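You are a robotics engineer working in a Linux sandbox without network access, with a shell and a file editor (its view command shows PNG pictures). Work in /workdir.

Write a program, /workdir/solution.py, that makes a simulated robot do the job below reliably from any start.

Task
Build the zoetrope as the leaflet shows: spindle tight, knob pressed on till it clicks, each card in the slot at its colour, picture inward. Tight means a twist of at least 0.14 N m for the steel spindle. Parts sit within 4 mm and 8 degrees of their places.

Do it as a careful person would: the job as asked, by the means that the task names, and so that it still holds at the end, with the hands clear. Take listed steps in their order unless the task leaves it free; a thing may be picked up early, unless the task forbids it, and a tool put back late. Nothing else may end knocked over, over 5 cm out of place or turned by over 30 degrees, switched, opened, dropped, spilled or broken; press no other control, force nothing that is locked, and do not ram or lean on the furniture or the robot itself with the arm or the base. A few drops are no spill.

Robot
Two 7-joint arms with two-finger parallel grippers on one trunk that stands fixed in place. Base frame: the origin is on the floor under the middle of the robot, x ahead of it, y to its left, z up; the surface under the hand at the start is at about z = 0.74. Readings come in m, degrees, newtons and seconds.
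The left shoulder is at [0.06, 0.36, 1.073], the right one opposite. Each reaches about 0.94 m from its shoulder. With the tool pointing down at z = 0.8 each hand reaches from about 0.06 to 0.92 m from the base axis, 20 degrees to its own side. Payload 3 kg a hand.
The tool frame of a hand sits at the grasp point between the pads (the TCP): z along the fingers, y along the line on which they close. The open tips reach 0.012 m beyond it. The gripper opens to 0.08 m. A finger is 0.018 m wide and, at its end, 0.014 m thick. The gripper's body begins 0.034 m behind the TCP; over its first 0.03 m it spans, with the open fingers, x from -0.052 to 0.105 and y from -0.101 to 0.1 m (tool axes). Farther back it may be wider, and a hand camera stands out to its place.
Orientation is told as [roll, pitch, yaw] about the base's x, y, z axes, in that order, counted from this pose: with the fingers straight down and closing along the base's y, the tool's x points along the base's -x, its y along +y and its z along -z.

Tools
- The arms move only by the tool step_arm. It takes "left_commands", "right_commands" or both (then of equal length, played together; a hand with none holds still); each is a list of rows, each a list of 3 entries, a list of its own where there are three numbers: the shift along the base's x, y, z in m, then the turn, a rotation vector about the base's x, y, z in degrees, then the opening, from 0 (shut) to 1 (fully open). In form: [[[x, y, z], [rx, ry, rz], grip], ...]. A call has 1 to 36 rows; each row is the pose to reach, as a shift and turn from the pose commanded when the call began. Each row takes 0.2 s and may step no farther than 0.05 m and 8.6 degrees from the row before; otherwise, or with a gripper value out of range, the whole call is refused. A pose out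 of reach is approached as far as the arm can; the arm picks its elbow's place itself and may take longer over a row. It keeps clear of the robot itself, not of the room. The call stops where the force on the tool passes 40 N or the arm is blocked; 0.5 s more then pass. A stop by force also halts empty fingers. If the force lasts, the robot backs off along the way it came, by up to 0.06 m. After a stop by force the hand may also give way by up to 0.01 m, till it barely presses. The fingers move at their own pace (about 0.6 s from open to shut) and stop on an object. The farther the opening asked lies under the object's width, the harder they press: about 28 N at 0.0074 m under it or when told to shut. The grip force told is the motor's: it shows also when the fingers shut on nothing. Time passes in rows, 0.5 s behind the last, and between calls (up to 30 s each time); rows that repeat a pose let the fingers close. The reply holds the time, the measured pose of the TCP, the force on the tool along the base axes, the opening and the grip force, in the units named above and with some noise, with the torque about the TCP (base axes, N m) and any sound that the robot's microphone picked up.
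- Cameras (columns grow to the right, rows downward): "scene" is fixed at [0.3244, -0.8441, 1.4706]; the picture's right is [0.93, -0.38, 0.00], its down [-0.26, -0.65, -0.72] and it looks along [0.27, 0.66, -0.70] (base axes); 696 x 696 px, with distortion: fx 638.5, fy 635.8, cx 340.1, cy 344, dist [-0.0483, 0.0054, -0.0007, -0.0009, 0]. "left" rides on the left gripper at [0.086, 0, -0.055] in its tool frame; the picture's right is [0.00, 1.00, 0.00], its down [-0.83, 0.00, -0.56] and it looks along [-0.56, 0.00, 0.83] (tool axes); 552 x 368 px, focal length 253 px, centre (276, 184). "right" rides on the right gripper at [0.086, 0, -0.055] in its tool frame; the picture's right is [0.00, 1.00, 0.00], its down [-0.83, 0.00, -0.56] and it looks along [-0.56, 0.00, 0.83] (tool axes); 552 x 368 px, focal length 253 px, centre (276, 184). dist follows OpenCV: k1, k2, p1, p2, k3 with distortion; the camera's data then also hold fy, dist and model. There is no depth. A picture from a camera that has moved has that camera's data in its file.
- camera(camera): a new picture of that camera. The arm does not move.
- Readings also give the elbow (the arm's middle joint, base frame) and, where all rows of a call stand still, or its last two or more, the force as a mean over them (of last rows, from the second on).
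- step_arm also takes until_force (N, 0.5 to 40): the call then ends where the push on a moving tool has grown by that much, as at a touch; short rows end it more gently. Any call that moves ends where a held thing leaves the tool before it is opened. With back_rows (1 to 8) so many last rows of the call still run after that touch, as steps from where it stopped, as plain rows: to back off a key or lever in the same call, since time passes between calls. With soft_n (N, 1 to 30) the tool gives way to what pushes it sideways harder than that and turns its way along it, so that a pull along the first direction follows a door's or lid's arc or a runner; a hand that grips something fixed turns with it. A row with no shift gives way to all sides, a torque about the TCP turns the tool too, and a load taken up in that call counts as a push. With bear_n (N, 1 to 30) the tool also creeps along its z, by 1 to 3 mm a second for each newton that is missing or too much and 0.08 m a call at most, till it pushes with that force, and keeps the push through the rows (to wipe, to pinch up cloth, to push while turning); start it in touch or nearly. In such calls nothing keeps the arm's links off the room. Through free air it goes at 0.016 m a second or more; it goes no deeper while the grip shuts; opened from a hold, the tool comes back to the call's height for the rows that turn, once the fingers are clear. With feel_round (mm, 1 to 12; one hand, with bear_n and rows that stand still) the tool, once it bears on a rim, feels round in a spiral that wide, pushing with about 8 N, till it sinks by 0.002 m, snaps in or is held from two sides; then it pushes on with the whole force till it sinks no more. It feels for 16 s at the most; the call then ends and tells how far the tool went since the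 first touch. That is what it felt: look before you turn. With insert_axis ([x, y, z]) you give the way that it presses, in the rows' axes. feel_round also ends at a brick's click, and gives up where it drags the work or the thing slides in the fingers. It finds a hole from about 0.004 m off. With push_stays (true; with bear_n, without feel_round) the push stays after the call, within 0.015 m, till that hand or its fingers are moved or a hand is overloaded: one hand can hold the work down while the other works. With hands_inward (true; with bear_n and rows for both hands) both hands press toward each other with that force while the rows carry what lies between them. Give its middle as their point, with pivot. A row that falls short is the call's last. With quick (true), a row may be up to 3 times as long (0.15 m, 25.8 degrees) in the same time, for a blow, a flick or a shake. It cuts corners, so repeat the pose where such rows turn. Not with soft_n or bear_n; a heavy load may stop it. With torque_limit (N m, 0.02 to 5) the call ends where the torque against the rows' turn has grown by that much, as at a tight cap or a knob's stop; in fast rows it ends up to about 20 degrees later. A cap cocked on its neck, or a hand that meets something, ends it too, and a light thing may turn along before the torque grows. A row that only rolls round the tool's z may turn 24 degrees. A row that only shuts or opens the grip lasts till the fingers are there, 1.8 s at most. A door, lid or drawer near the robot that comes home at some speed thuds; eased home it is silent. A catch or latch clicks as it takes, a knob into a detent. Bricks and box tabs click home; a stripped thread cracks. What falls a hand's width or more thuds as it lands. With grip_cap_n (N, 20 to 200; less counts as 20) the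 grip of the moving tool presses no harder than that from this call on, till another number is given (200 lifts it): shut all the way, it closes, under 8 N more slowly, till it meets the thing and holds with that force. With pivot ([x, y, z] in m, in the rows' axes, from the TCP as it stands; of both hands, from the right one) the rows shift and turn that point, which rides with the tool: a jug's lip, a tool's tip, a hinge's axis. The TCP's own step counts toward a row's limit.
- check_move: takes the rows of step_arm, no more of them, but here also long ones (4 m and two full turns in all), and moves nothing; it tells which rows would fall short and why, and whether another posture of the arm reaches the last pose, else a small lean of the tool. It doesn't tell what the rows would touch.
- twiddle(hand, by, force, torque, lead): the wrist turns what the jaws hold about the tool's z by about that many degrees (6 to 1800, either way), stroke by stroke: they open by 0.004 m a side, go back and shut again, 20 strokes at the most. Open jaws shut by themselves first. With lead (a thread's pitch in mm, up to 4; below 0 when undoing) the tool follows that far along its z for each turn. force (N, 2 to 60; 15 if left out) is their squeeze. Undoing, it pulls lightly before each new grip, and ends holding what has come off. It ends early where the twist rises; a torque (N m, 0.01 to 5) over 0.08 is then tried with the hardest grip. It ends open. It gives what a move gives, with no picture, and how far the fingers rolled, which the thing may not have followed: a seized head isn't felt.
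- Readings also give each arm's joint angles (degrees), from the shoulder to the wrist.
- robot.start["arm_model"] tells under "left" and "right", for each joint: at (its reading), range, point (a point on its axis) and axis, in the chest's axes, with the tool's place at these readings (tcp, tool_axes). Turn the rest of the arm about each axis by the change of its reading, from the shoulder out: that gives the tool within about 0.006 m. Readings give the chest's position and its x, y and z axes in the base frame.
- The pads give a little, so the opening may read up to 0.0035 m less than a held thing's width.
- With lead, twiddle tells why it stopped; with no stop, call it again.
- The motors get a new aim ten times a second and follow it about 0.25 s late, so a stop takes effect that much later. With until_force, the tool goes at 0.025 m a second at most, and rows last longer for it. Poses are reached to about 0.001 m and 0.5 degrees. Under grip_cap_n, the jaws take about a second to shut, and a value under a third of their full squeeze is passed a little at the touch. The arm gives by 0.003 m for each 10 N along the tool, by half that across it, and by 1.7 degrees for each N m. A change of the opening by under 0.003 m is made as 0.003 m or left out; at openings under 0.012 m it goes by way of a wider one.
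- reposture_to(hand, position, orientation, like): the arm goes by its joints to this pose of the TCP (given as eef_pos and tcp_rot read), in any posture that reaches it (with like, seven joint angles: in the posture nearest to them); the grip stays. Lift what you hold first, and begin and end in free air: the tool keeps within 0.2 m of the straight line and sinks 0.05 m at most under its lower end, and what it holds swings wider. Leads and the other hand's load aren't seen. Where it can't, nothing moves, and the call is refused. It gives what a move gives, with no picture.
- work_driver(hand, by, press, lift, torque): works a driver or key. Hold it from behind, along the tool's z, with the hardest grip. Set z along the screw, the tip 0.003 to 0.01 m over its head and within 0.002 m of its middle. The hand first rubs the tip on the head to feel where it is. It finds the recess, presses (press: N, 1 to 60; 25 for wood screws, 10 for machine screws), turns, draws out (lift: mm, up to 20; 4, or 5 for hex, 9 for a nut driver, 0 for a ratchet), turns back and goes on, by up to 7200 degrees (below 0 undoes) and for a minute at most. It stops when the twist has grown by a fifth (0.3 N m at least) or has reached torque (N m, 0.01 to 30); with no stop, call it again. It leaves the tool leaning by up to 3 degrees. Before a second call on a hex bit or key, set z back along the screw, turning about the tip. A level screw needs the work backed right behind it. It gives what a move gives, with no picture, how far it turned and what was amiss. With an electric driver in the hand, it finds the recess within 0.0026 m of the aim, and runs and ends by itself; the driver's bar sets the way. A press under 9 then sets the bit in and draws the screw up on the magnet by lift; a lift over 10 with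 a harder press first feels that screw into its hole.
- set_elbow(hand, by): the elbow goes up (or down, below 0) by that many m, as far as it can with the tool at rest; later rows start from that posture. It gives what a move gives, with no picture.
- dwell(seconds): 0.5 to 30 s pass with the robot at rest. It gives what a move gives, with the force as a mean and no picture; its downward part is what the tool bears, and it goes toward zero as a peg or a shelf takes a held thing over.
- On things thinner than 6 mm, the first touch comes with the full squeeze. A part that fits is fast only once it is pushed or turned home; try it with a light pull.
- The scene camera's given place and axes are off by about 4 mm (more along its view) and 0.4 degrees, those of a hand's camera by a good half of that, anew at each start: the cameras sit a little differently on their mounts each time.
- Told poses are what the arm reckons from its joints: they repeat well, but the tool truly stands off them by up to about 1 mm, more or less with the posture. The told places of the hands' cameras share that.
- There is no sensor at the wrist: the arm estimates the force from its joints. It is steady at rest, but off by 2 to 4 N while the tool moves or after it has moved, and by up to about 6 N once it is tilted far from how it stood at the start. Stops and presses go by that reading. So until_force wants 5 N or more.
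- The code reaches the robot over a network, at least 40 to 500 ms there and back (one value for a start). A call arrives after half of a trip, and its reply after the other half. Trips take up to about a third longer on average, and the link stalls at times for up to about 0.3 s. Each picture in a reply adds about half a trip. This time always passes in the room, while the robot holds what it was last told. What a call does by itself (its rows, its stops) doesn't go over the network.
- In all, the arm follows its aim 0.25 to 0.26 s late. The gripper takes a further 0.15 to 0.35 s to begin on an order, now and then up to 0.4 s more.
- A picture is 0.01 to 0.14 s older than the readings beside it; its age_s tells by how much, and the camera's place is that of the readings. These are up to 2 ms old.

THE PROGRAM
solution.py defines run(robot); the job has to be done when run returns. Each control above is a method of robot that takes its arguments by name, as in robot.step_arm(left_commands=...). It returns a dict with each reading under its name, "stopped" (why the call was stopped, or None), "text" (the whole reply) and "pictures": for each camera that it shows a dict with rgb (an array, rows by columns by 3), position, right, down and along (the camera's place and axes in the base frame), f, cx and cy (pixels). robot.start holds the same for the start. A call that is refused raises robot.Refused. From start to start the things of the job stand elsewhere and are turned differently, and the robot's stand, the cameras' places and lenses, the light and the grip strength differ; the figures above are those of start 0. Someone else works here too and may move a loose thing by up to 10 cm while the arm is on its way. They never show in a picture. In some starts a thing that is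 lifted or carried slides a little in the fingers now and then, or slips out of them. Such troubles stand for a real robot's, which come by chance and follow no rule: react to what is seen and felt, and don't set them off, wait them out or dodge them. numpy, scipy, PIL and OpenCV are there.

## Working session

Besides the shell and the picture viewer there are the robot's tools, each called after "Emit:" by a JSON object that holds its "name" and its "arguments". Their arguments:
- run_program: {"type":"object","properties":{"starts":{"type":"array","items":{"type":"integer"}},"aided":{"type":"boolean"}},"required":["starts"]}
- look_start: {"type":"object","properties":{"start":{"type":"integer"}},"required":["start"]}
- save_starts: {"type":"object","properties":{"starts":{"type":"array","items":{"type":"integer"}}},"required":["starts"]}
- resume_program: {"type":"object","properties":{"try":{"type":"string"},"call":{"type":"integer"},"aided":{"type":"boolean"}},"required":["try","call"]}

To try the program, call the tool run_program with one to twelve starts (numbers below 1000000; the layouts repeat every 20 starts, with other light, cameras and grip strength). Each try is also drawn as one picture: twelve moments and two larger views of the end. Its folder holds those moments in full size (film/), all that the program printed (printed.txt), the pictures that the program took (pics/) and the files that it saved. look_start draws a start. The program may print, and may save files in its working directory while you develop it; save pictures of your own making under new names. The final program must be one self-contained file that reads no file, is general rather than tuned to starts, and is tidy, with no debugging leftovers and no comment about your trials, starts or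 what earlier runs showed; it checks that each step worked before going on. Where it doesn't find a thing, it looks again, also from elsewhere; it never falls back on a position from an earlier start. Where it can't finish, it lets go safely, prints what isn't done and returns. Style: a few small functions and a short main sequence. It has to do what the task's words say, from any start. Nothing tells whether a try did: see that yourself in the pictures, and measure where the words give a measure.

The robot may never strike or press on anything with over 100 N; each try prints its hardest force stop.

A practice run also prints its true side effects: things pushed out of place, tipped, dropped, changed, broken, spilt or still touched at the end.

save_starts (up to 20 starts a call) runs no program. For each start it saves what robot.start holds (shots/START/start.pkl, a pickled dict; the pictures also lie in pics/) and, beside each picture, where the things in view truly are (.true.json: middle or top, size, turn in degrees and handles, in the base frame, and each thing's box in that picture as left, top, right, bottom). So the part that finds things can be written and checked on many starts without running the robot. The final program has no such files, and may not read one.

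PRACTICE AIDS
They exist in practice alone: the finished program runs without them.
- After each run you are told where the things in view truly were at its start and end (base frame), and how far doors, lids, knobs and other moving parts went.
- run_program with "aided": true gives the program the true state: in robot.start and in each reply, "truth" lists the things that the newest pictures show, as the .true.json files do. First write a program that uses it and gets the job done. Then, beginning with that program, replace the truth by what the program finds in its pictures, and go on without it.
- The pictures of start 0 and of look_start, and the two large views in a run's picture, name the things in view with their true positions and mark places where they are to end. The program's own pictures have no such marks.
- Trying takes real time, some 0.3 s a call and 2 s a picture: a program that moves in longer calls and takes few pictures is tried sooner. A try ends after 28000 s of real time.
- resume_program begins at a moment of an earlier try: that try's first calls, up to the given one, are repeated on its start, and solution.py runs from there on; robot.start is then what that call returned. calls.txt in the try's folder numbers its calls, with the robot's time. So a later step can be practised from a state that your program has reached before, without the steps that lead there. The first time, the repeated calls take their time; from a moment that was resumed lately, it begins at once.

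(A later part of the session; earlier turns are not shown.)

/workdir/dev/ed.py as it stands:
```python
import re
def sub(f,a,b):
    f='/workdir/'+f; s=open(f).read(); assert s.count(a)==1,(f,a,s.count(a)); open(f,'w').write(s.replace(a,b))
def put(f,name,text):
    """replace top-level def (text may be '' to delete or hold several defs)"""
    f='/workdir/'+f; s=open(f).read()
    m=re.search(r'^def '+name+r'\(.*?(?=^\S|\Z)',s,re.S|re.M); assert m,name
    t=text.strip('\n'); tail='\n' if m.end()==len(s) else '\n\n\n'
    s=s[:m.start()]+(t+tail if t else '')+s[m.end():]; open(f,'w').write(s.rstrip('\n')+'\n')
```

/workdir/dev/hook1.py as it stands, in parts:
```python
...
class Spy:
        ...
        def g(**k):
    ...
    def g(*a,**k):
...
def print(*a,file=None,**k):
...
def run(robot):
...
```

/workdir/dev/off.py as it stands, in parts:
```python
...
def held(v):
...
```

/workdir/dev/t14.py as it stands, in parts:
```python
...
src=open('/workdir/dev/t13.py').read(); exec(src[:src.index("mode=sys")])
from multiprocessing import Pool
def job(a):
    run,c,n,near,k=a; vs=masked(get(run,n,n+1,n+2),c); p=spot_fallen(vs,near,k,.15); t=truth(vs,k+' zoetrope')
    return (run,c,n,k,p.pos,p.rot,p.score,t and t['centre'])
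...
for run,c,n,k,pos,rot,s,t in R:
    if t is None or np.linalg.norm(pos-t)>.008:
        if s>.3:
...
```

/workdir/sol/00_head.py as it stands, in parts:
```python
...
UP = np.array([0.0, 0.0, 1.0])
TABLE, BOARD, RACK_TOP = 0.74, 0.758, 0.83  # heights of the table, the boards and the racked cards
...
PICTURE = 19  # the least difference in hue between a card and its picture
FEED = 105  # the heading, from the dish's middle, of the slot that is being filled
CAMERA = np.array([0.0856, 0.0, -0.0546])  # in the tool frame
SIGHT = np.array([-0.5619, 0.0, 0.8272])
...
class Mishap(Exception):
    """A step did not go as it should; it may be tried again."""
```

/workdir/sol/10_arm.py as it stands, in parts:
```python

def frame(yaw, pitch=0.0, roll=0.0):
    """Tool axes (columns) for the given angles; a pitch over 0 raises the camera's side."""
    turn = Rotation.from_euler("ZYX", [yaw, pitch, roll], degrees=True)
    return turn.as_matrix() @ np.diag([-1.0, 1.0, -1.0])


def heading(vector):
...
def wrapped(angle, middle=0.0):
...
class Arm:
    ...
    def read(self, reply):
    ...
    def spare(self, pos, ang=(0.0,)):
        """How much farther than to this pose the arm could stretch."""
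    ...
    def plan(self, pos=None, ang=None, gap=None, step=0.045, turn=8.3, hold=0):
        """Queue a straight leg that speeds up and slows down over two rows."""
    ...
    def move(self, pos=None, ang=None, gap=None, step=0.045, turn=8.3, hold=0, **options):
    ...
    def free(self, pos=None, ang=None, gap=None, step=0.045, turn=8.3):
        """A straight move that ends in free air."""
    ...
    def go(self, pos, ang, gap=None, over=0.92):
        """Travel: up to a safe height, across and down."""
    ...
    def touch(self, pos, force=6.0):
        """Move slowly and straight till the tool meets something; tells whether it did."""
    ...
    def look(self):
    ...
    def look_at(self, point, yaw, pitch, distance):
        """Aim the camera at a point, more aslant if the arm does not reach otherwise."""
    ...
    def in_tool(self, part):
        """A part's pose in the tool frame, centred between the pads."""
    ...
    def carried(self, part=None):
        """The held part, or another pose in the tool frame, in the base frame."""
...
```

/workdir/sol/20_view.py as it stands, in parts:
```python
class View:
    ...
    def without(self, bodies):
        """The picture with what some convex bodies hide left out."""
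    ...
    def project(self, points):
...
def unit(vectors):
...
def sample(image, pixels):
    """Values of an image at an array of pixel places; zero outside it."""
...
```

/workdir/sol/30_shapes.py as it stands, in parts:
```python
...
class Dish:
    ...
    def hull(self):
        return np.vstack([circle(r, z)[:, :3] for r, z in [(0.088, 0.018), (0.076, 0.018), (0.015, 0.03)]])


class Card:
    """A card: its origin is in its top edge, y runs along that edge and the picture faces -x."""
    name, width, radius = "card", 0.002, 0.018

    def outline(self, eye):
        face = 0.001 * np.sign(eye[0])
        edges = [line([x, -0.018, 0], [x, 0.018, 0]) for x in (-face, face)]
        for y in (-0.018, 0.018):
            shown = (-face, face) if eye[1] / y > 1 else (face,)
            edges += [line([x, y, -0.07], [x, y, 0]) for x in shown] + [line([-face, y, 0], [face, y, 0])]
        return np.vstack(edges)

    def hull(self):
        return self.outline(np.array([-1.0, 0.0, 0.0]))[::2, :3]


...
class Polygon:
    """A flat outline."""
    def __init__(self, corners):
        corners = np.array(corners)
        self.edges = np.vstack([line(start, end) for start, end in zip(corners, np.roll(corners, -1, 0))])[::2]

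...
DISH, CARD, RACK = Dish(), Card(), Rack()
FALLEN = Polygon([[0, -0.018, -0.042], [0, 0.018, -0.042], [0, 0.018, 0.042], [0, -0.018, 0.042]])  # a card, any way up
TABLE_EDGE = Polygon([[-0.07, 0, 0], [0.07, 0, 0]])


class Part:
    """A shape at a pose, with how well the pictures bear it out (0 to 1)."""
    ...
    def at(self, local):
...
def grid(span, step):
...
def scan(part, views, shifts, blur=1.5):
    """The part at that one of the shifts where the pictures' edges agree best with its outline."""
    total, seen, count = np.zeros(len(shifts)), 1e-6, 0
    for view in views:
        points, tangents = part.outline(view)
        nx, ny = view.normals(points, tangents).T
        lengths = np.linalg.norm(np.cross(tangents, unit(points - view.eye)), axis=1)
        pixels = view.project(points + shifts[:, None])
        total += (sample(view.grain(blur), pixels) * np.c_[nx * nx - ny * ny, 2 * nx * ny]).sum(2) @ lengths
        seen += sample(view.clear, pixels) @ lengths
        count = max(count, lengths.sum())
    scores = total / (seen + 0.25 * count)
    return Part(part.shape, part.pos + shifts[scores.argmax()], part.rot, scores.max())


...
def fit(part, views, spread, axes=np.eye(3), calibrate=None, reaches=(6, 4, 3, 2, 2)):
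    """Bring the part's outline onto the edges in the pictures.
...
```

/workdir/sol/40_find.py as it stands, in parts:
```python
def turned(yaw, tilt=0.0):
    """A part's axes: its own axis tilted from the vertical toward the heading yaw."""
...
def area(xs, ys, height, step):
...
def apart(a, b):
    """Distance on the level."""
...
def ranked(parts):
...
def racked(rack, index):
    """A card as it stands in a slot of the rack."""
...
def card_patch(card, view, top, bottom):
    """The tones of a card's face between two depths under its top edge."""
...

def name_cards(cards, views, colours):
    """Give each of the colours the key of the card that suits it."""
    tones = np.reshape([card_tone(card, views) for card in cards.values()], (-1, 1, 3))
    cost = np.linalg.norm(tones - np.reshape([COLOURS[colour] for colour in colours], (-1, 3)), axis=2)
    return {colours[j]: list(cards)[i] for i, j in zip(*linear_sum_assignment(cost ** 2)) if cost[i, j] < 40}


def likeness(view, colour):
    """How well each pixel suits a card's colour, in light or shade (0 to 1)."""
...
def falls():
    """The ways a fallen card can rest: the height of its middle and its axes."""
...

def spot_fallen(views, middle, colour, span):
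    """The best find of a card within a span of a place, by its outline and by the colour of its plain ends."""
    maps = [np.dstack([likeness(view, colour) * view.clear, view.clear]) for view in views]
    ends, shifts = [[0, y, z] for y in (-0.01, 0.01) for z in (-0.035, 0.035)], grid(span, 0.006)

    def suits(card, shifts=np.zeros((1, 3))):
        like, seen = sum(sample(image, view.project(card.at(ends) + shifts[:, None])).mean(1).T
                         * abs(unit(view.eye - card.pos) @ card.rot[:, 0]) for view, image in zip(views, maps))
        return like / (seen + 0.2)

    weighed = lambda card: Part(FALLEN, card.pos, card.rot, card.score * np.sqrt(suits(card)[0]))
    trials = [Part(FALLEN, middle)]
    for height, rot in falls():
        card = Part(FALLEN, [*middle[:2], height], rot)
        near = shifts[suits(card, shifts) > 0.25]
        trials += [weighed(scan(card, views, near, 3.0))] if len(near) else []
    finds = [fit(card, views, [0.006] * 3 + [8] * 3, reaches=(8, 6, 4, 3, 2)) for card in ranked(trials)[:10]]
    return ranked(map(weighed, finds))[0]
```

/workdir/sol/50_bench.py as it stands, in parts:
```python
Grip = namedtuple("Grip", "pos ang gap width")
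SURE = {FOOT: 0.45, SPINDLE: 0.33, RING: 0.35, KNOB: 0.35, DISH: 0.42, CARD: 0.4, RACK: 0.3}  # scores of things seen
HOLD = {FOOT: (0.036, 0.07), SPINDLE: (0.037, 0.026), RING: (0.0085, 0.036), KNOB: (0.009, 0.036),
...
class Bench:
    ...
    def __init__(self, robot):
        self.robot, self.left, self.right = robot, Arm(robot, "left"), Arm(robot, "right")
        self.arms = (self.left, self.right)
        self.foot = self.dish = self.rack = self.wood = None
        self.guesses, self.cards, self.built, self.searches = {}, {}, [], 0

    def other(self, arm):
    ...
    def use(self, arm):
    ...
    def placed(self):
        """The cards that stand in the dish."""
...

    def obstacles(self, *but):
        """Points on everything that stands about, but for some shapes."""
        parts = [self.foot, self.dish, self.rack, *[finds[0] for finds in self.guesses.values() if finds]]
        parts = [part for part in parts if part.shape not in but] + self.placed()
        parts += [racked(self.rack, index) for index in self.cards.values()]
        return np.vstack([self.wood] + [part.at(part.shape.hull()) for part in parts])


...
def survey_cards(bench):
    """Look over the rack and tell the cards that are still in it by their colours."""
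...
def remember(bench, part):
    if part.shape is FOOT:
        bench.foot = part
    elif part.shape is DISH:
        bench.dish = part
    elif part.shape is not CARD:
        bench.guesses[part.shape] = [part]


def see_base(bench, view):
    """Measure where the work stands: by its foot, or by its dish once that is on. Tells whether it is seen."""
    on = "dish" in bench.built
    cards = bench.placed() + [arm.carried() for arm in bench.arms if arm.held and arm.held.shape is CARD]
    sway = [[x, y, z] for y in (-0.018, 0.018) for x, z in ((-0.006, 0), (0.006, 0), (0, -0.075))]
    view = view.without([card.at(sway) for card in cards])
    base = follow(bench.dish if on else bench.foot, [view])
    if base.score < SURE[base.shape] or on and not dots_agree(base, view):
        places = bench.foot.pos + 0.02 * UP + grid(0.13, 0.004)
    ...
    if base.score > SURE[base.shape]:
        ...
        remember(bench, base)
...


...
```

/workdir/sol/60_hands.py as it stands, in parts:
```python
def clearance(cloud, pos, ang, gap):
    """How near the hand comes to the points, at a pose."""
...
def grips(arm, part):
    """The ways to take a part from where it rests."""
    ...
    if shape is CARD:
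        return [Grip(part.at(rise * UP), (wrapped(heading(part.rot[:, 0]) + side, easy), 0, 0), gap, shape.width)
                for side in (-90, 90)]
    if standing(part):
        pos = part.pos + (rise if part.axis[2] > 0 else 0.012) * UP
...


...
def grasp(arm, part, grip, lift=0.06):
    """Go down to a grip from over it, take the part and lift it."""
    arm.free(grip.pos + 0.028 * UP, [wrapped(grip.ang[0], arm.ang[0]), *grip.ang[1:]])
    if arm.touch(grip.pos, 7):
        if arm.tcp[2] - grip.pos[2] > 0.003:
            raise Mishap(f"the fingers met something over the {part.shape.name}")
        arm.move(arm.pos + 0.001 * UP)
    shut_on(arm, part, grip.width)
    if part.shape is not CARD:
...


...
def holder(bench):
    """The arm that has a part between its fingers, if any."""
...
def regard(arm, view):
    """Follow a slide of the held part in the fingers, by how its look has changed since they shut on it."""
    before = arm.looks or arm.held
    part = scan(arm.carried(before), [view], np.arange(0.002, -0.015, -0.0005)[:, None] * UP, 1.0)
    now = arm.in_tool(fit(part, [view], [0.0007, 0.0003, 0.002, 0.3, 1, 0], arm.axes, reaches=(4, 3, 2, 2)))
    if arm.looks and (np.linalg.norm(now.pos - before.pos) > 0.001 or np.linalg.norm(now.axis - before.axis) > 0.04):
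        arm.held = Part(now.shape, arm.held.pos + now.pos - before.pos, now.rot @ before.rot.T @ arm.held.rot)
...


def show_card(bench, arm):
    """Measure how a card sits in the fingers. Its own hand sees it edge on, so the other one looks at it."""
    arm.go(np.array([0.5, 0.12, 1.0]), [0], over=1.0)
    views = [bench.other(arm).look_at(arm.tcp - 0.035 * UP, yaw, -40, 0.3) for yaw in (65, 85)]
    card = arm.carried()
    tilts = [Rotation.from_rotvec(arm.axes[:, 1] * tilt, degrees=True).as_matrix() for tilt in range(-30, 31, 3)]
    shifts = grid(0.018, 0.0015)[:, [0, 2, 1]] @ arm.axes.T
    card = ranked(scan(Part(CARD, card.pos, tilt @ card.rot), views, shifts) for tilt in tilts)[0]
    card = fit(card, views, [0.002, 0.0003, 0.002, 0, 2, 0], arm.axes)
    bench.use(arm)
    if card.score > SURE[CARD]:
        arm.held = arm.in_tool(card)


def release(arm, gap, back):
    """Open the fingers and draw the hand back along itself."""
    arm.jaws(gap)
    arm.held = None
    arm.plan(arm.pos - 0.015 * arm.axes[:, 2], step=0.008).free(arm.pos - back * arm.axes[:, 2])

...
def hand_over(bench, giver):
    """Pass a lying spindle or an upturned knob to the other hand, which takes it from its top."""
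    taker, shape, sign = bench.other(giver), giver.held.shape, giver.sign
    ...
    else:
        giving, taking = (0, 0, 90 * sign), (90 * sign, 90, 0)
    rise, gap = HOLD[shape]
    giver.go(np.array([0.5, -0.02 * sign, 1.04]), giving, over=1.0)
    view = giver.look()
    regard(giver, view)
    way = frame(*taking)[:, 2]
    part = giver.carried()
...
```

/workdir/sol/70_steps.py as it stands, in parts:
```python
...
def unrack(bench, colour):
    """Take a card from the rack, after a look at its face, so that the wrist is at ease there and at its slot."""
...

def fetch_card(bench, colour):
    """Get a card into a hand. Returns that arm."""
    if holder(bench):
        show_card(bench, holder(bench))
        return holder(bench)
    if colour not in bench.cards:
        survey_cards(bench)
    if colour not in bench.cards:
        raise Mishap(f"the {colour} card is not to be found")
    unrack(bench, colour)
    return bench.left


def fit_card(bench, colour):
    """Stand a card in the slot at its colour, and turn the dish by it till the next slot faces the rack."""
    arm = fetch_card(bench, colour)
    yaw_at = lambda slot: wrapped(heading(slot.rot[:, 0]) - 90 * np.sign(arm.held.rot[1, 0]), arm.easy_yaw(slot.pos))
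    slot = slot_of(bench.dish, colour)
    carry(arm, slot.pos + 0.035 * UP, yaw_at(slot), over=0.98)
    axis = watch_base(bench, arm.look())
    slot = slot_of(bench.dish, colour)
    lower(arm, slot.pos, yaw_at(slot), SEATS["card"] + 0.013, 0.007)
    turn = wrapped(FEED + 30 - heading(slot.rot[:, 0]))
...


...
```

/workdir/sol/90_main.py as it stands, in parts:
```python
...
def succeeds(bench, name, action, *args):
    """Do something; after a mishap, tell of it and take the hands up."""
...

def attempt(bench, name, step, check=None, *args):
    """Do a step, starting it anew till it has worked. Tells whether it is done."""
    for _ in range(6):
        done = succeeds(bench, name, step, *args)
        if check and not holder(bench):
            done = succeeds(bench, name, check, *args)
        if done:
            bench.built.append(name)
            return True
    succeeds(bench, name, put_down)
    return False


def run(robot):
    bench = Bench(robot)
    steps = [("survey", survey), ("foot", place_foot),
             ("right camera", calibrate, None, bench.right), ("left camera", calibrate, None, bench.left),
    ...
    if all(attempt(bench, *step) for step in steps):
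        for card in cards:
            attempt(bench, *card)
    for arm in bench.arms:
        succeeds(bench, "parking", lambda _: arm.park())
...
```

View /workdir/v/a.png

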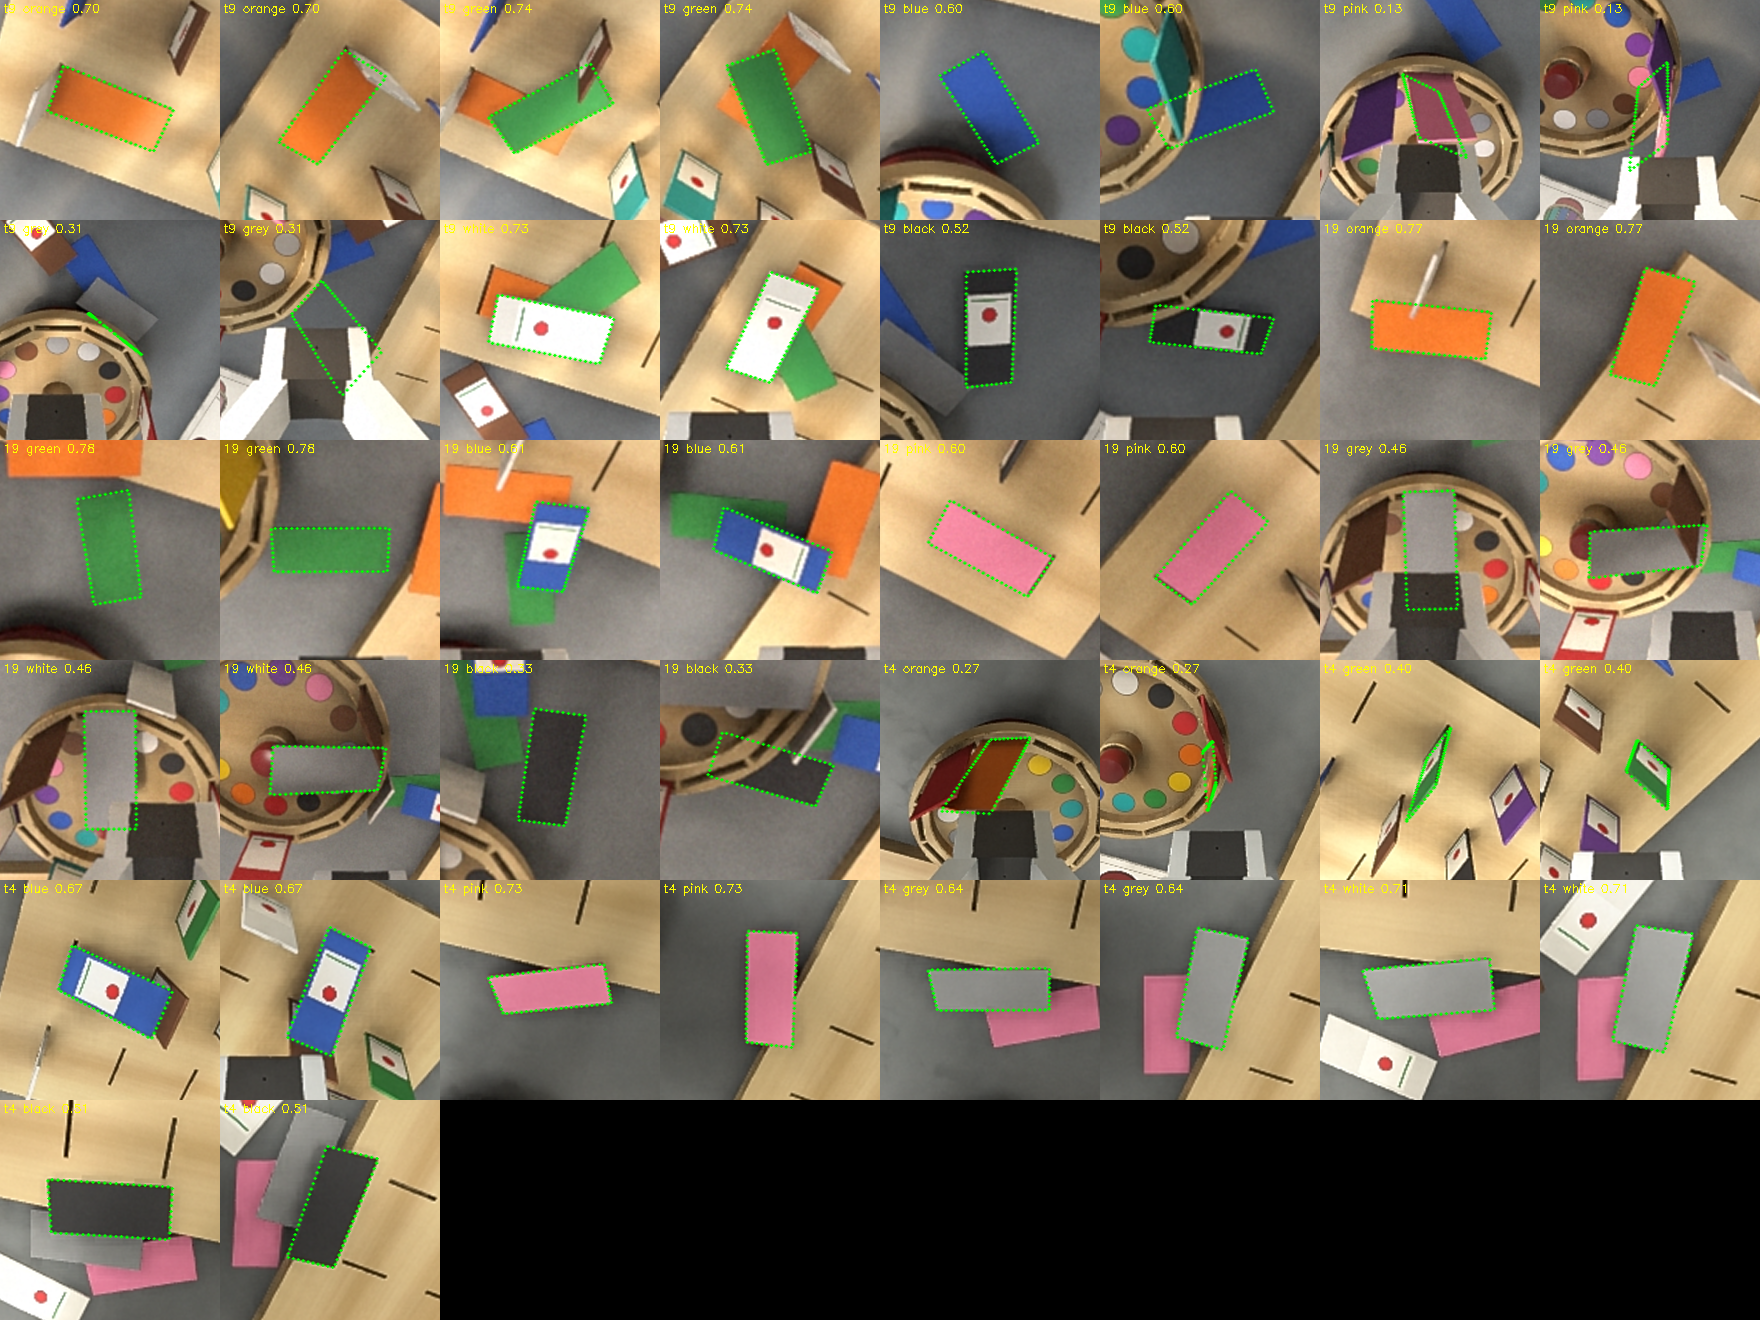

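```bash
cd /workdir; python - <<'EOF'
exec(open('dev/ed.py').read())
put('sol/40_find.py','spot_fallen','''
def spot_fallen(views, middle, colour, span):
    """The best find of a card within a span of a place, by its outline and by the colour of its plain ends."""
    maps = {view: np.dstack([likeness(view, colour) * view.clear, view.clear]) for view in views}
    ends, shifts = [[0, y, z] for y in (-0.01, 0.01) for z in (-0.035, 0.035)], grid(span, 0.006)
    fronts = lambda card: [view for view in views if abs(unit(view.eye - card.pos) @ card.rot[:, 0]) > 0.25]

    def suits(card, shifts=grid(0, 1)):
        values = [sample(maps[view], view.project(card.at(ends) + shifts[:, None])).mean(1) for view in fronts(card)]
        like, seen = sum(values, np.zeros((len(shifts), 2))).T
        return like / (seen + 0.3)

    trials = [Part(FALLEN, middle)]
    for height, rot in falls():
        card = Part(FALLEN, [*middle[:2], height], rot)
        near = shifts[suits(card, shifts) > 0.25]
        if len(near):
            trials.append(scan(card, fronts(card), near, 3.0))
            trials[-1].score *= np.sqrt(suits(trials[-1])[0])
    finds = [fit(card, views, [0.006] * 3 + [8] * 3, reaches=(8, 6, 4, 3, 2)) for card in ranked(trials)[:12]]
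    for card in finds:  # one side may be hidden
        sides = sorted(scan(Part(side, card.pos, card.rot), fronts(card), grid(0, 1), 1.0).score for side in SIDES)
        card.score = (sides[1] + np.mean(sides)) / 2 * np.sqrt(suits(card)[0])
    return ranked(finds)[0]
''')
sub('sol/30_shapes.py','''FALLEN = Polygon([[0, -0.018, -0.042], [0, 0.018, -0.042], [0, 0.018, 0.042], [0, -0.018, 0.042]])  # a card, any way up
''','''FALLEN = Polygon([[0, -0.018, -0.042], [0, 0.018, -0.042], [0, 0.018, 0.042], [0, -0.018, 0.042]])  # a card, any way up
SIDES = [Polygon(FALLEN.corners[[k - 1, k]]) for k in range(4)]
''')
sub('sol/30_shapes.py','''        corners = np.array(corners)
        self.edges''','''        self.corners = np.array(corners)
        self.edges''')
sub('sol/30_shapes.py','''    total, seen, count = np.zeros(len(shifts)), 1e-6, 0''','''    total, seen, count = np.zeros(len(shifts)), 1e-6, 0''')
sub('dev/t14.py',"from multiprocessing import Pool","from multiprocessing import Pool\n__name__='__main__'")
sub('dev/t14.py',"    if t is None or","    print(run[-2:],c,k,round(s,2),'OK' if t is not None and np.linalg.norm(pos-t)<.008 else '   FALSE',end=' | ')\n    if t is None or")
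sub('dev/t14.py',"s>.3:","s>.2:")
EOF
export OMP_NUM_THREADS=1; time python dev/t14.py
```

```text
t9 orange orange 0.63 OK | t9 green green 0.7 OK | t9 blue blue 0.57 OK | t9 pink pink 0.18    FALSE | t9 grey grey 0.16    FALSE | t9 white white 0.72 OK | t9 black black 0.5 OK | 19 orange orange 0.74 OK | 19 green green 0.74 OK | 19 blue blue 0.61 OK | 19 pink pink 0.59 OK | 19 grey grey 0.43 OK | 19 white white 0.43    FALSE | 19 black black 0.28 OK | t4 orange orange 0.3 OK | t4 green green 0.43 OK | t4 blue blue 0.57 OK | t4 pink pink 0.7 OK | t4 grey grey 0.62 OK | t4 white white 0.7    FALSE | t4 black black 0.49 OK | t9 orange brown 0.12    FALSE | t9 orange grey 0.14    FALSE | t9 orange white 0.09    FALSE | t9 green brown 0.14    FALSE | t9 green grey 0.07    FALSE | t9 green white 0.19    FALSE | 19 orange brown 0.16    FALSE | 19 orange grey 0.11    FALSE | 19 orange white 0.09    FALSE | 19 green brown 0.22    FALSE | 19 green grey 0.21    FALSE | 19 green white 0.18    FALSE | t4 orange brown 0.3    FALSE | t4 orange grey 0.09    FALSE | t4 orange white 0.16    FALSE | t4 green brown 0.05    FALSE | t4 green grey 0.12    FALSE | t4 green white 0.19    FALSE | 
real	2m19.784s
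user	4m35.265s
sys	0m0.865s
```

```bash
cd /workdir; cp -r sol sol_ctx6; python - <<'EOF'
exec(open('dev/ed.py').read())
sub('sol/00_head.py','''CAMERA = np''','''LANE = 0.39  # the x of the free lane along the table's front
CAMERA = np''')
sub('sol/00_head.py','''def frame(''','''class Blocked(Exception):
    """A step cannot be done as things stand."""


def frame(''')
sub('sol/30_shapes.py','[(0.088, 0.018), (0.076, 0.018), (0.015, 0.03)]])','[(0.088, 0), (0.088, 0.018), (0.07, 0.018), (0.015, 0.049)]])')
sub('sol/50_bench.py','CARD: 0.4, RACK: 0.3}  # scores of things seen','CARD: 0.4, RACK: 0.3,\n        FALLEN: 0.25, TABLE_EDGE: 0.4}  # the least scores of things seen')
sub('sol/50_bench.py','''self.rack = self.wood = None
        self.guesses, self.cards, self.built, self.searches = {}, {}, [], 0''','''self.rack = self.wood = self.edge = None
        self.guesses, self.cards, self.fallen, self.built, self.searches = {}, {}, {}, [], 0''')
sub('sol/50_bench.py','''    def obstacles(self, *but):''','''    def racked(self):
        """The cards that stand in the rack."""
        return [racked(self.rack, index) for index in self.cards.values()]

    def obstacles(self, *but):''')
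sub('sol/50_bench.py',''' + self.placed()
        parts += [racked(self.rack, index) for index in self.cards.values()]
''',''' + self.placed() + self.racked()
''')
sub('sol/50_bench.py','''    cards = bench.placed() + [arm.carried() for arm in bench.arms if arm.held and arm.held.shape is CARD]
    sway = [[x, y, z] for y in (-0.018, 0.018) for x, z in ((-0.006, 0), (0.006, 0), (0, -0.075))]
    view = view.without([card.at(sway) for card in cards])
''','''    cards = bench.placed() + [arm.carried() for arm in bench.arms if arm.held and arm.held.shape is CARD]
    view = view.without([card.at(CARD.sway) for card in cards])
''')
sub('sol/30_shapes.py','''    name, width, radius = "card", 0.002, 0.018
''','''    name, width, radius = "card", 0.002, 0.018
    sway = [[x, y, z] for y in (-0.018, 0.018) for x, z in ((-0.006, 0), (0.006, 0), (0, -0.075))]  # in its slot
''')
# grips / grasp
sub('sol/60_hands.py','''        return [Grip(part.at(rise * UP), (wrapped(heading(part.rot[:, 0]) + side, easy), 0, 0), gap, shape.width)
                for side in (-90, 90)]
''','''        angles = [Rotation.from_matrix(part.rot @ turned(side)).as_euler("ZYX", degrees=True) for side in (-90, 90)]
        return [Grip(part.at(rise * UP), (wrapped(yaw, easy), *tilt), gap, shape.width) for yaw, *tilt in angles]
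''')
sub('sol/60_hands.py','''    arm.free(grip.pos + 0.028 * UP, [wrapped(grip.ang[0], arm.ang[0]), *grip.ang[1:]])
    if arm.touch(grip.pos, 7):
        if arm.tcp[2] - grip.pos[2] > 0.003:
            raise Mishap(f"the fingers met something over the {part.shape.name}")
        arm.move(arm.pos + 0.001 * UP)
''','''    back = part.axis if part.shape is CARD else UP
    arm.free(grip.pos + 0.028 * back, [wrapped(grip.ang[0], arm.ang[0]), *grip.ang[1:]])
    if arm.touch(grip.pos, 7):
        if (arm.tcp - grip.pos) @ back > 0.003:
            raise Mishap(f"the fingers met something short of the {part.shape.name}")
        arm.move(arm.pos + 0.001 * back)
''')
put('sol/60_hands.py','show_card','''
def show_card(bench, arm):
    """Measure how a card sits in the fingers. Its own hand sees it edge on, so the other one looks at its faces."""
    faces = []
    while len(faces) < 2 and not any(contrast > PICTURE for contrast, *_ in faces):
        arm.go(np.array([0.5, -0.12 * arm.sign, 1.0]), [180 * arm.sign * len(faces)], over=1.0)
        views = [bench.other(arm).look_at(arm.tcp - 0.035 * UP, -yaw * arm.sign, -40, 0.3) for yaw in (65, 85)]
        top = Part(CARD, arm.tcp + 0.006 * UP, turned(heading(-arm.sign * np.array([0, 1]))))
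        shifts = grid(0.018, 0.0015)[:, [0, 2, 1]]
        tilts = [Rotation.from_euler("y", tilt, degrees=True).as_matrix() for tilt in range(-30, 31, 3)]
        card = ranked(scan(Part(CARD, top.pos, tilt @ top.rot), views, shifts) for tilt in tilts)[0]
        card = fit(card, views, [0.002, 0.0003, 0.002, 0, 2, 0])
        faces.append((picture(card, views[1], 0.018), picture_depth(card, views[1]), arm.in_tool(card)))
    bench.use(arm)
    _, depth, card = max(faces, key=lambda face: face[0])
    if card.score < SURE[CARD]:
        raise Mishap("the card in the fingers is not to be seen")
    arm.held = card if depth > 0.042 else Part(CARD, card.at(-0.084 * UP), card.rot * [1, -1, -1])
''')
sub('sol/60_hands.py','''    """Pass a lying spindle or an upturned knob to the other hand, which takes it from its top."""''','''    """Pass a lying spindle, an upturned knob or an upturned card to the other hand, which takes it from its top."""''')
sub('sol/60_hands.py','''        giving, taking = (0, 0, 90 * sign), (90 * sign, 90, 0)
''','''        giving, taking = (0, 0, 90 * sign), (0, 0, -90 * sign) if shape is CARD else (90 * sign, 90, 0)
''')
sub('sol/60_hands.py','''    view = giver.look()
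    regard(giver, view)
''','''    regard(giver, giver.look())
''')
sub('sol/60_hands.py','''    before = arm.looks or arm.held
''','''    before = arm.looks or arm.held
    if before.shape is CARD:  # seen edge on
        return
''')
sub('sol/60_hands.py','''    if part.shape is not CARD:
        regard(arm, arm.look())
''','''    if part.shape is not CARD:
        regard(arm, arm.look())
''')
put('sol/40_find.py','picture','''
def print_on(card, view, top, bottom):
    """How much the face that is turned to the camera differs in hue from its plain colour, row by row."""
    plain = np.median(card_patch(card, view, 0.02, 0.032 if top > 0.04 else 0.02), axis=0)
    return np.linalg.norm((card_patch(card, view, top, bottom) - plain)[:, 1:], axis=1).reshape(-1, 12)


def picture(card, view):
    """How much the lower half of the face that is turned to the camera differs in hue; the back is plain."""
    plain = np.median(card_patch(card, view, 0.01, 0.03), axis=0)
    return np.linalg.norm((card_patch(card, view, 0.042, 0.064) - plain)[:, 1:], axis=1).max()
''')
put('sol/40_find.py','print_on','')
sub('sol/40_find.py','''def name_cards(''','''def picture_depth(card, view):
    """For a card that may be either way up: how much its face differs in hue from its plain far end, and where."""
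    plain, depths = np.median(card_patch(card, view, 0.074, 0.081), axis=0), np.arange(0.022, 0.063, 0.004)
    hues = np.array([np.linalg.norm((card_patch(card, view, depth - 0.002, depth + 0.002) - plain)[:, 1:], axis=1)
                     for depth in depths])
    return hues.max(), np.average(depths, weights=(hues ** 2).mean(1))


def name_cards(''')
sub('sol/60_hands.py',"faces.append((picture(card, views[1], 0.018), picture_depth(card, views[1]), arm.in_tool(card)))","faces.append((*picture_depth(card, views[1]), arm.in_tool(card)))")
sub('sol/60_hands.py',"turned(heading(-arm.sign * np.array([0, 1]))))","turned(-90 * arm.sign))")
open('sol/65_fallen.py','w').write('''

def look_for_card(bench, colour, place, span):
    """The best find of a fallen card about a place, from three looks toward the work."""
    arm = bench.use(bench.left)
    bearing = heading(place - arm.shoulder)
    yaw = bearing + np.clip(wrapped(heading(bench.foot.pos - place) - bearing), -70, 40)
    arm.gap, aim = 0.0, np.r_[place[:2], max(place[2], 0.775)]
    views = [arm.look_at(aim, yaw + side, 10, 0.31) for side in (45, 0, -45)]
    standing_cards = [card.at(CARD.sway) for card in bench.placed() + bench.racked()]
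    return spot_fallen([view.without(standing_cards) for view in views], place, colour, span)


def find_card(bench, colour):
    """Find a fallen card where it was last, or else anywhere along the cards' ways."""
    places = [bench.foot.pos + [0, 0.11, 0], bench.rack.pos, [0.47, 0.05, TABLE], [0.45, 0.45, TABLE],
              bench.foot.pos - [0, 0.12, 0]]
    last = [(bench.fallen.pop(colour), 0.06)] if colour in bench.fallen else []
    for place, span in last + [(np.array(place), 0.15) for place in places]:
        card = look_for_card(bench, colour, place, span)
        if card.score > 0.6 * SURE[FALLEN] and (span > 0.1 or card.score < SURE[FALLEN]):
            card = look_for_card(bench, colour, card.pos, 0.03)
        if card.score > SURE[FALLEN]:
            bench.fallen[colour] = card.pos
            return card
    raise Blocked(f"the {colour} card is not to be found")


def find_edge(bench):
    """The table's left edge, at the end of the lane."""
    views = [bench.left.look_at(np.array([LANE - 0.02, y, TABLE]), yaw, 10, 0.3) for y, yaw in ((0.58, 40), (0.7, -40))]
    shifts = np.arange(-0.2, 0.2, 0.001)[:, None] * [0, 1, 0]
    trials = [scan(Part(TABLE_EDGE, [LANE - 0.02, 0.68, TABLE], turned(yaw)), views, shifts) for yaw in range(-8, 9)]
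    edge = fit(ranked(trials)[0], views, [0, 0.002, 0, 0, 0, 1], reaches=(3, 2))
    if edge.score < SURE[TABLE_EDGE]:
        raise Mishap("the table's edge is not to be seen")
    return edge


def workable(arm, cloud, pos, ang, gap=0.0):
    """Whether the arm reaches a pose at ease, with its hand clear of the points."""
    return (0.015 < arm.spare(pos, ang) < 0.5 and abs(ang[0] - arm.easy_yaw(pos)) < 162
            and clearance(cloud, pos, ang, gap) > 0.003)


def surroundings(bench, card):
    """Points on all that stands about a fallen card; behind it may be the leaflet's stand."""
    stand = area((0, 0.1), (-0.15, 0.15), 0, 0.01)
    stand[:, 2] = 1.5 * stand[:, 0]
    behind = max(0.8, card.at(FALLEN.corners)[:, 0].max() + 0.01)
    return np.vstack([bench.obstacles(), stand + [behind, card.pos[1], TABLE]])


def card_end(card, way):
    """A fallen card, with that end for its top which lies farther in a direction."""
    rot = card.rot * [1, np.sign(card.axis @ way), np.sign(card.axis @ way)]
    return Part(CARD, card.pos + 0.042 * rot[:, 2], rot)


def take_card(bench, card):
    """Take a fallen card by its faces, if it stands nearly upright or juts out over the table's edge."""
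    arm, top = bench.left, card_end(card, UP)
    if top.axis[2] > 0.85:
        cloud = surroundings(bench, card)
        ways = [grip for grip in grips(arm, top) if workable(arm, cloud, *grip[:3])]
    else:
        out = bench.edge.rot[:, 1]
        top = card_end(card, out)
        top = Part(CARD, [*top.pos[:2], TABLE + 0.002], turned(heading(top.axis), 90))
        juts = top.axis @ out > 0.93 and (top.pos - bench.edge.pos) @ out > 0.024
        ways = [grip for grip in grips(arm, top) if juts and grip.ang[2] < 0]
    for grip in sorted(ways, key=lambda grip: abs(grip.ang[0] - arm.easy_yaw(grip.pos)))[:1]:
        arm.go(grip.pos + 0.05 * top.axis, grip.ang, grip.gap, over=0.95)
        grasp(arm, top, grip, lift=0.11)
    return bool(ways)


def slides(bench, card):
    """Shifts and turns that bring a card out into the lane, and along it till an end juts out; the best first."""
    out = bench.edge.rot[:, 1]
    way, turn = np.array([LANE - card.pos[0], 0, 0]), 0.0
    if abs(way[0]) < 0.05:
        turn = wrapped(2 * (heading(out) - heading(card.axis))) / 2
        left = (bench.edge.pos - card.pos) @ out - 0.013
        way = way + (left if abs(turn) < 12 + 400 * left else -0.12) * out
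    options = [(min(np.linalg.norm(way), most), side) for most in (0.22, 0.12, 0.06) for side in range(-80, 81, 20)]
    for length, side in sorted(set(options), key=lambda option: -option[0] * np.cos(np.radians(option[1]))):
        yield length * turned(side) @ unit(way), np.clip(turn, -450 * length, 450 * length)


def way_is_free(cloud, card, shift, turn):
    """Whether a sliding card overlaps nothing more than it does at first."""
    heights = card.at(FALLEN.corners)[:, 2]
    cloud = cloud[(cloud[:, 2] > heights.min() + 0.006) & (cloud[:, 2] < heights.max() + 0.022)]
    size = abs(turned(-heading(card.axis)) @ card.rot) @ [0, 0.018, 0.042] + 0.004
    overlaps = [(abs((cloud - card.pos - share * shift) @ turned(heading(card.axis) + share * turn)) < size)[:, :2].all(1).sum()
                for share in np.linspace(0, 1, 12)]
    return max(overlaps) <= 1.15 * overlaps[0]


def presses(arm, cloud, card):
    """Poses in which the shut fingertips can come down on a lying or leaning card; the best first."""
    low = -np.sign(card.axis[2])
    spots = [card.at(low * along * UP) for along in ((0, 0.03, -0.03) if abs(card.axis[2]) < 0.1 else (0.028, 0.012, 0))]
    for pitch in (0, 40, -14):
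        for spot in spots:
            for yaw in sorted(arm.easy_yaw(spot) + np.arange(-160, 161, 16), key=lambda yaw: abs(yaw + 20)):
                pos = spot - frame(yaw, pitch) @ [-0.009 * np.sign(pitch), 0, 0.012]
                if all(workable(arm, cloud, pos + rise * UP, (yaw, pitch)) for rise in np.arange(0, 0.1, 0.02)):
                    yield pos, yaw, pitch


def slide_card(bench, colour, card):
    """Draw a card a stretch of its way, pressing on its face. Tells whether there was room to do so."""
    arm, cloud = bench.left, surroundings(bench, card)
    cloud = cloud[apart(cloud, card.pos) < 0.4]
    poses = list(presses(arm, cloud, card)) if abs(card.rot[2, 0]) > 0.45 else []
    for shift, turn in slides(bench, card):
        for pos, yaw, pitch in poses if way_is_free(cloud, card, shift, turn) else []:
            if all(workable(arm, cloud, pos + share * shift, (yaw + share * turn, pitch)) for share in np.linspace(1, 0, 12)):
                arm.go(pos + 0.02 * UP, (yaw, pitch), 0.0, over=0.95)
                arm.free(pos + 0.005 * UP, step=0.005)
                arm.move(pos - 0.008 * UP, step=0.001, until_force=5)
                arm.plan(arm.pos - 0.003 * UP, step=0.0015).move(arm.queue[-1][0] + shift, (yaw + turn, pitch), step=0.007, turn=4)
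                arm.plan(arm.pos + 0.01 * UP, step=0.005).free([*arm.pos[:2], 0.93])
                bench.fallen[colour] = card.pos + shift
                return True
    return False


def retrieve(bench, colour):
    """Get a fallen card into the left hand. One that lies is slid over the table's edge, to be taken by its faces."""
    for _ in range(14):
        card = find_card(bench, colour)
        bench.edge = bench.edge or find_edge(bench)
        if take_card(bench, card):
            del bench.fallen[colour]
            return
        if not slide_card(bench, colour, card):
            break
    raise Blocked(f"the {colour} card lies where the hand cannot get it")
''')
put('sol/70_steps.py','fetch_card','''
def fetch_card(bench, colour):
    """Get a card into a hand, held by its top. Returns that arm."""
    if not holder(bench):
        if colour not in bench.cards:
            survey_cards(bench)
        if colour in bench.cards:
            unrack(bench, colour)
            return bench.left
        retrieve(bench, colour)
    for _ in range(2):
        arm = holder(bench)
        if arm:
            show_card(bench, arm)
            if arm.held.axis[2] < 0:
                return arm
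            hand_over(bench, arm)
    raise Mishap(f"the {colour} card does not come the right way up")
''')
sub('sol/70_steps.py','SEATS["card"] + 0.013, 0.007)','SEATS["card"] + 0.013, 0.004)')
put('sol/90_main.py','attempt','''
def attempt(bench, name, step, check=None, *args):
    """Do a step, starting it anew till it has worked. Tells whether it is done."""
    try:
        for _ in range(6):
            done = succeeds(bench, name, step, *args)
            if check and not holder(bench):
                done = succeeds(bench, name, check, *args)
            if done:
                bench.built.append(name)
                return True
    except Blocked as reason:
        print(f"{name}: {reason}")
    succeeds(bench, name, put_down)
    return False
''')
sub('sol/90_main.py','''        for card in cards:
            attempt(bench, *card)
''','''        for card in 3 * cards:  # a card that has fallen among the others has to wait till they are out of its way
            if card[0] not in bench.built:
                attempt(bench, *card)
''')
EOF
cat > /tmp/t.py <<'EOF'
exec(open('/workdir/dev/off.py').read())
class A:
    def easy_yaw(s,p): return -45
top=Part(CARD,[.39,.7,.742],turned(90,90)); print(top.axis,[(g.pos,np.round(g.ang),frame(*g.ang)[:,2]) for g in grips(A(),top)])
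top=Part(CARD,[.39,.7,.83],turned(10,15)); print(top.axis,[(g.pos,np.round(g.ang),frame(*g.ang)[:,2],frame(*g.ang)[:,1]) for g in grips(A(),top)],top.rot[:,0])
EOF
python /tmp/t.py
```

```text
[0. 1. 0.] [(array([0.39 , 0.694, 0.742]), array([0., 0., 0.]), array([ 0.,  0., -1.])), (array([0.39 , 0.694, 0.742]), array([-180.,    0.,    0.]), array([ 0.,  0., -1.]))]
[0.2549 0.0449 0.9659] [(array([0.3885, 0.6997, 0.8242]), array([-80.,   0.,   0.]), array([ 0.,  0., -1.]), array([0.9848, 0.1736, 0.    ])), (array([0.3885, 0.6997, 0.8242]), array([100.,   0.,   0.]), array([ 0.,  0., -1.]), array([-0.9848, -0.1736,  0.    ]))] [ 0.9513  0.1677 -0.2588]Traceback (most recent call last):
  File "<stdin>", line 4, in <module>
  File "<string>", line 3, in sub
AssertionError: ('/workdir/sol/00_head.py', 'def frame(', 0)
```

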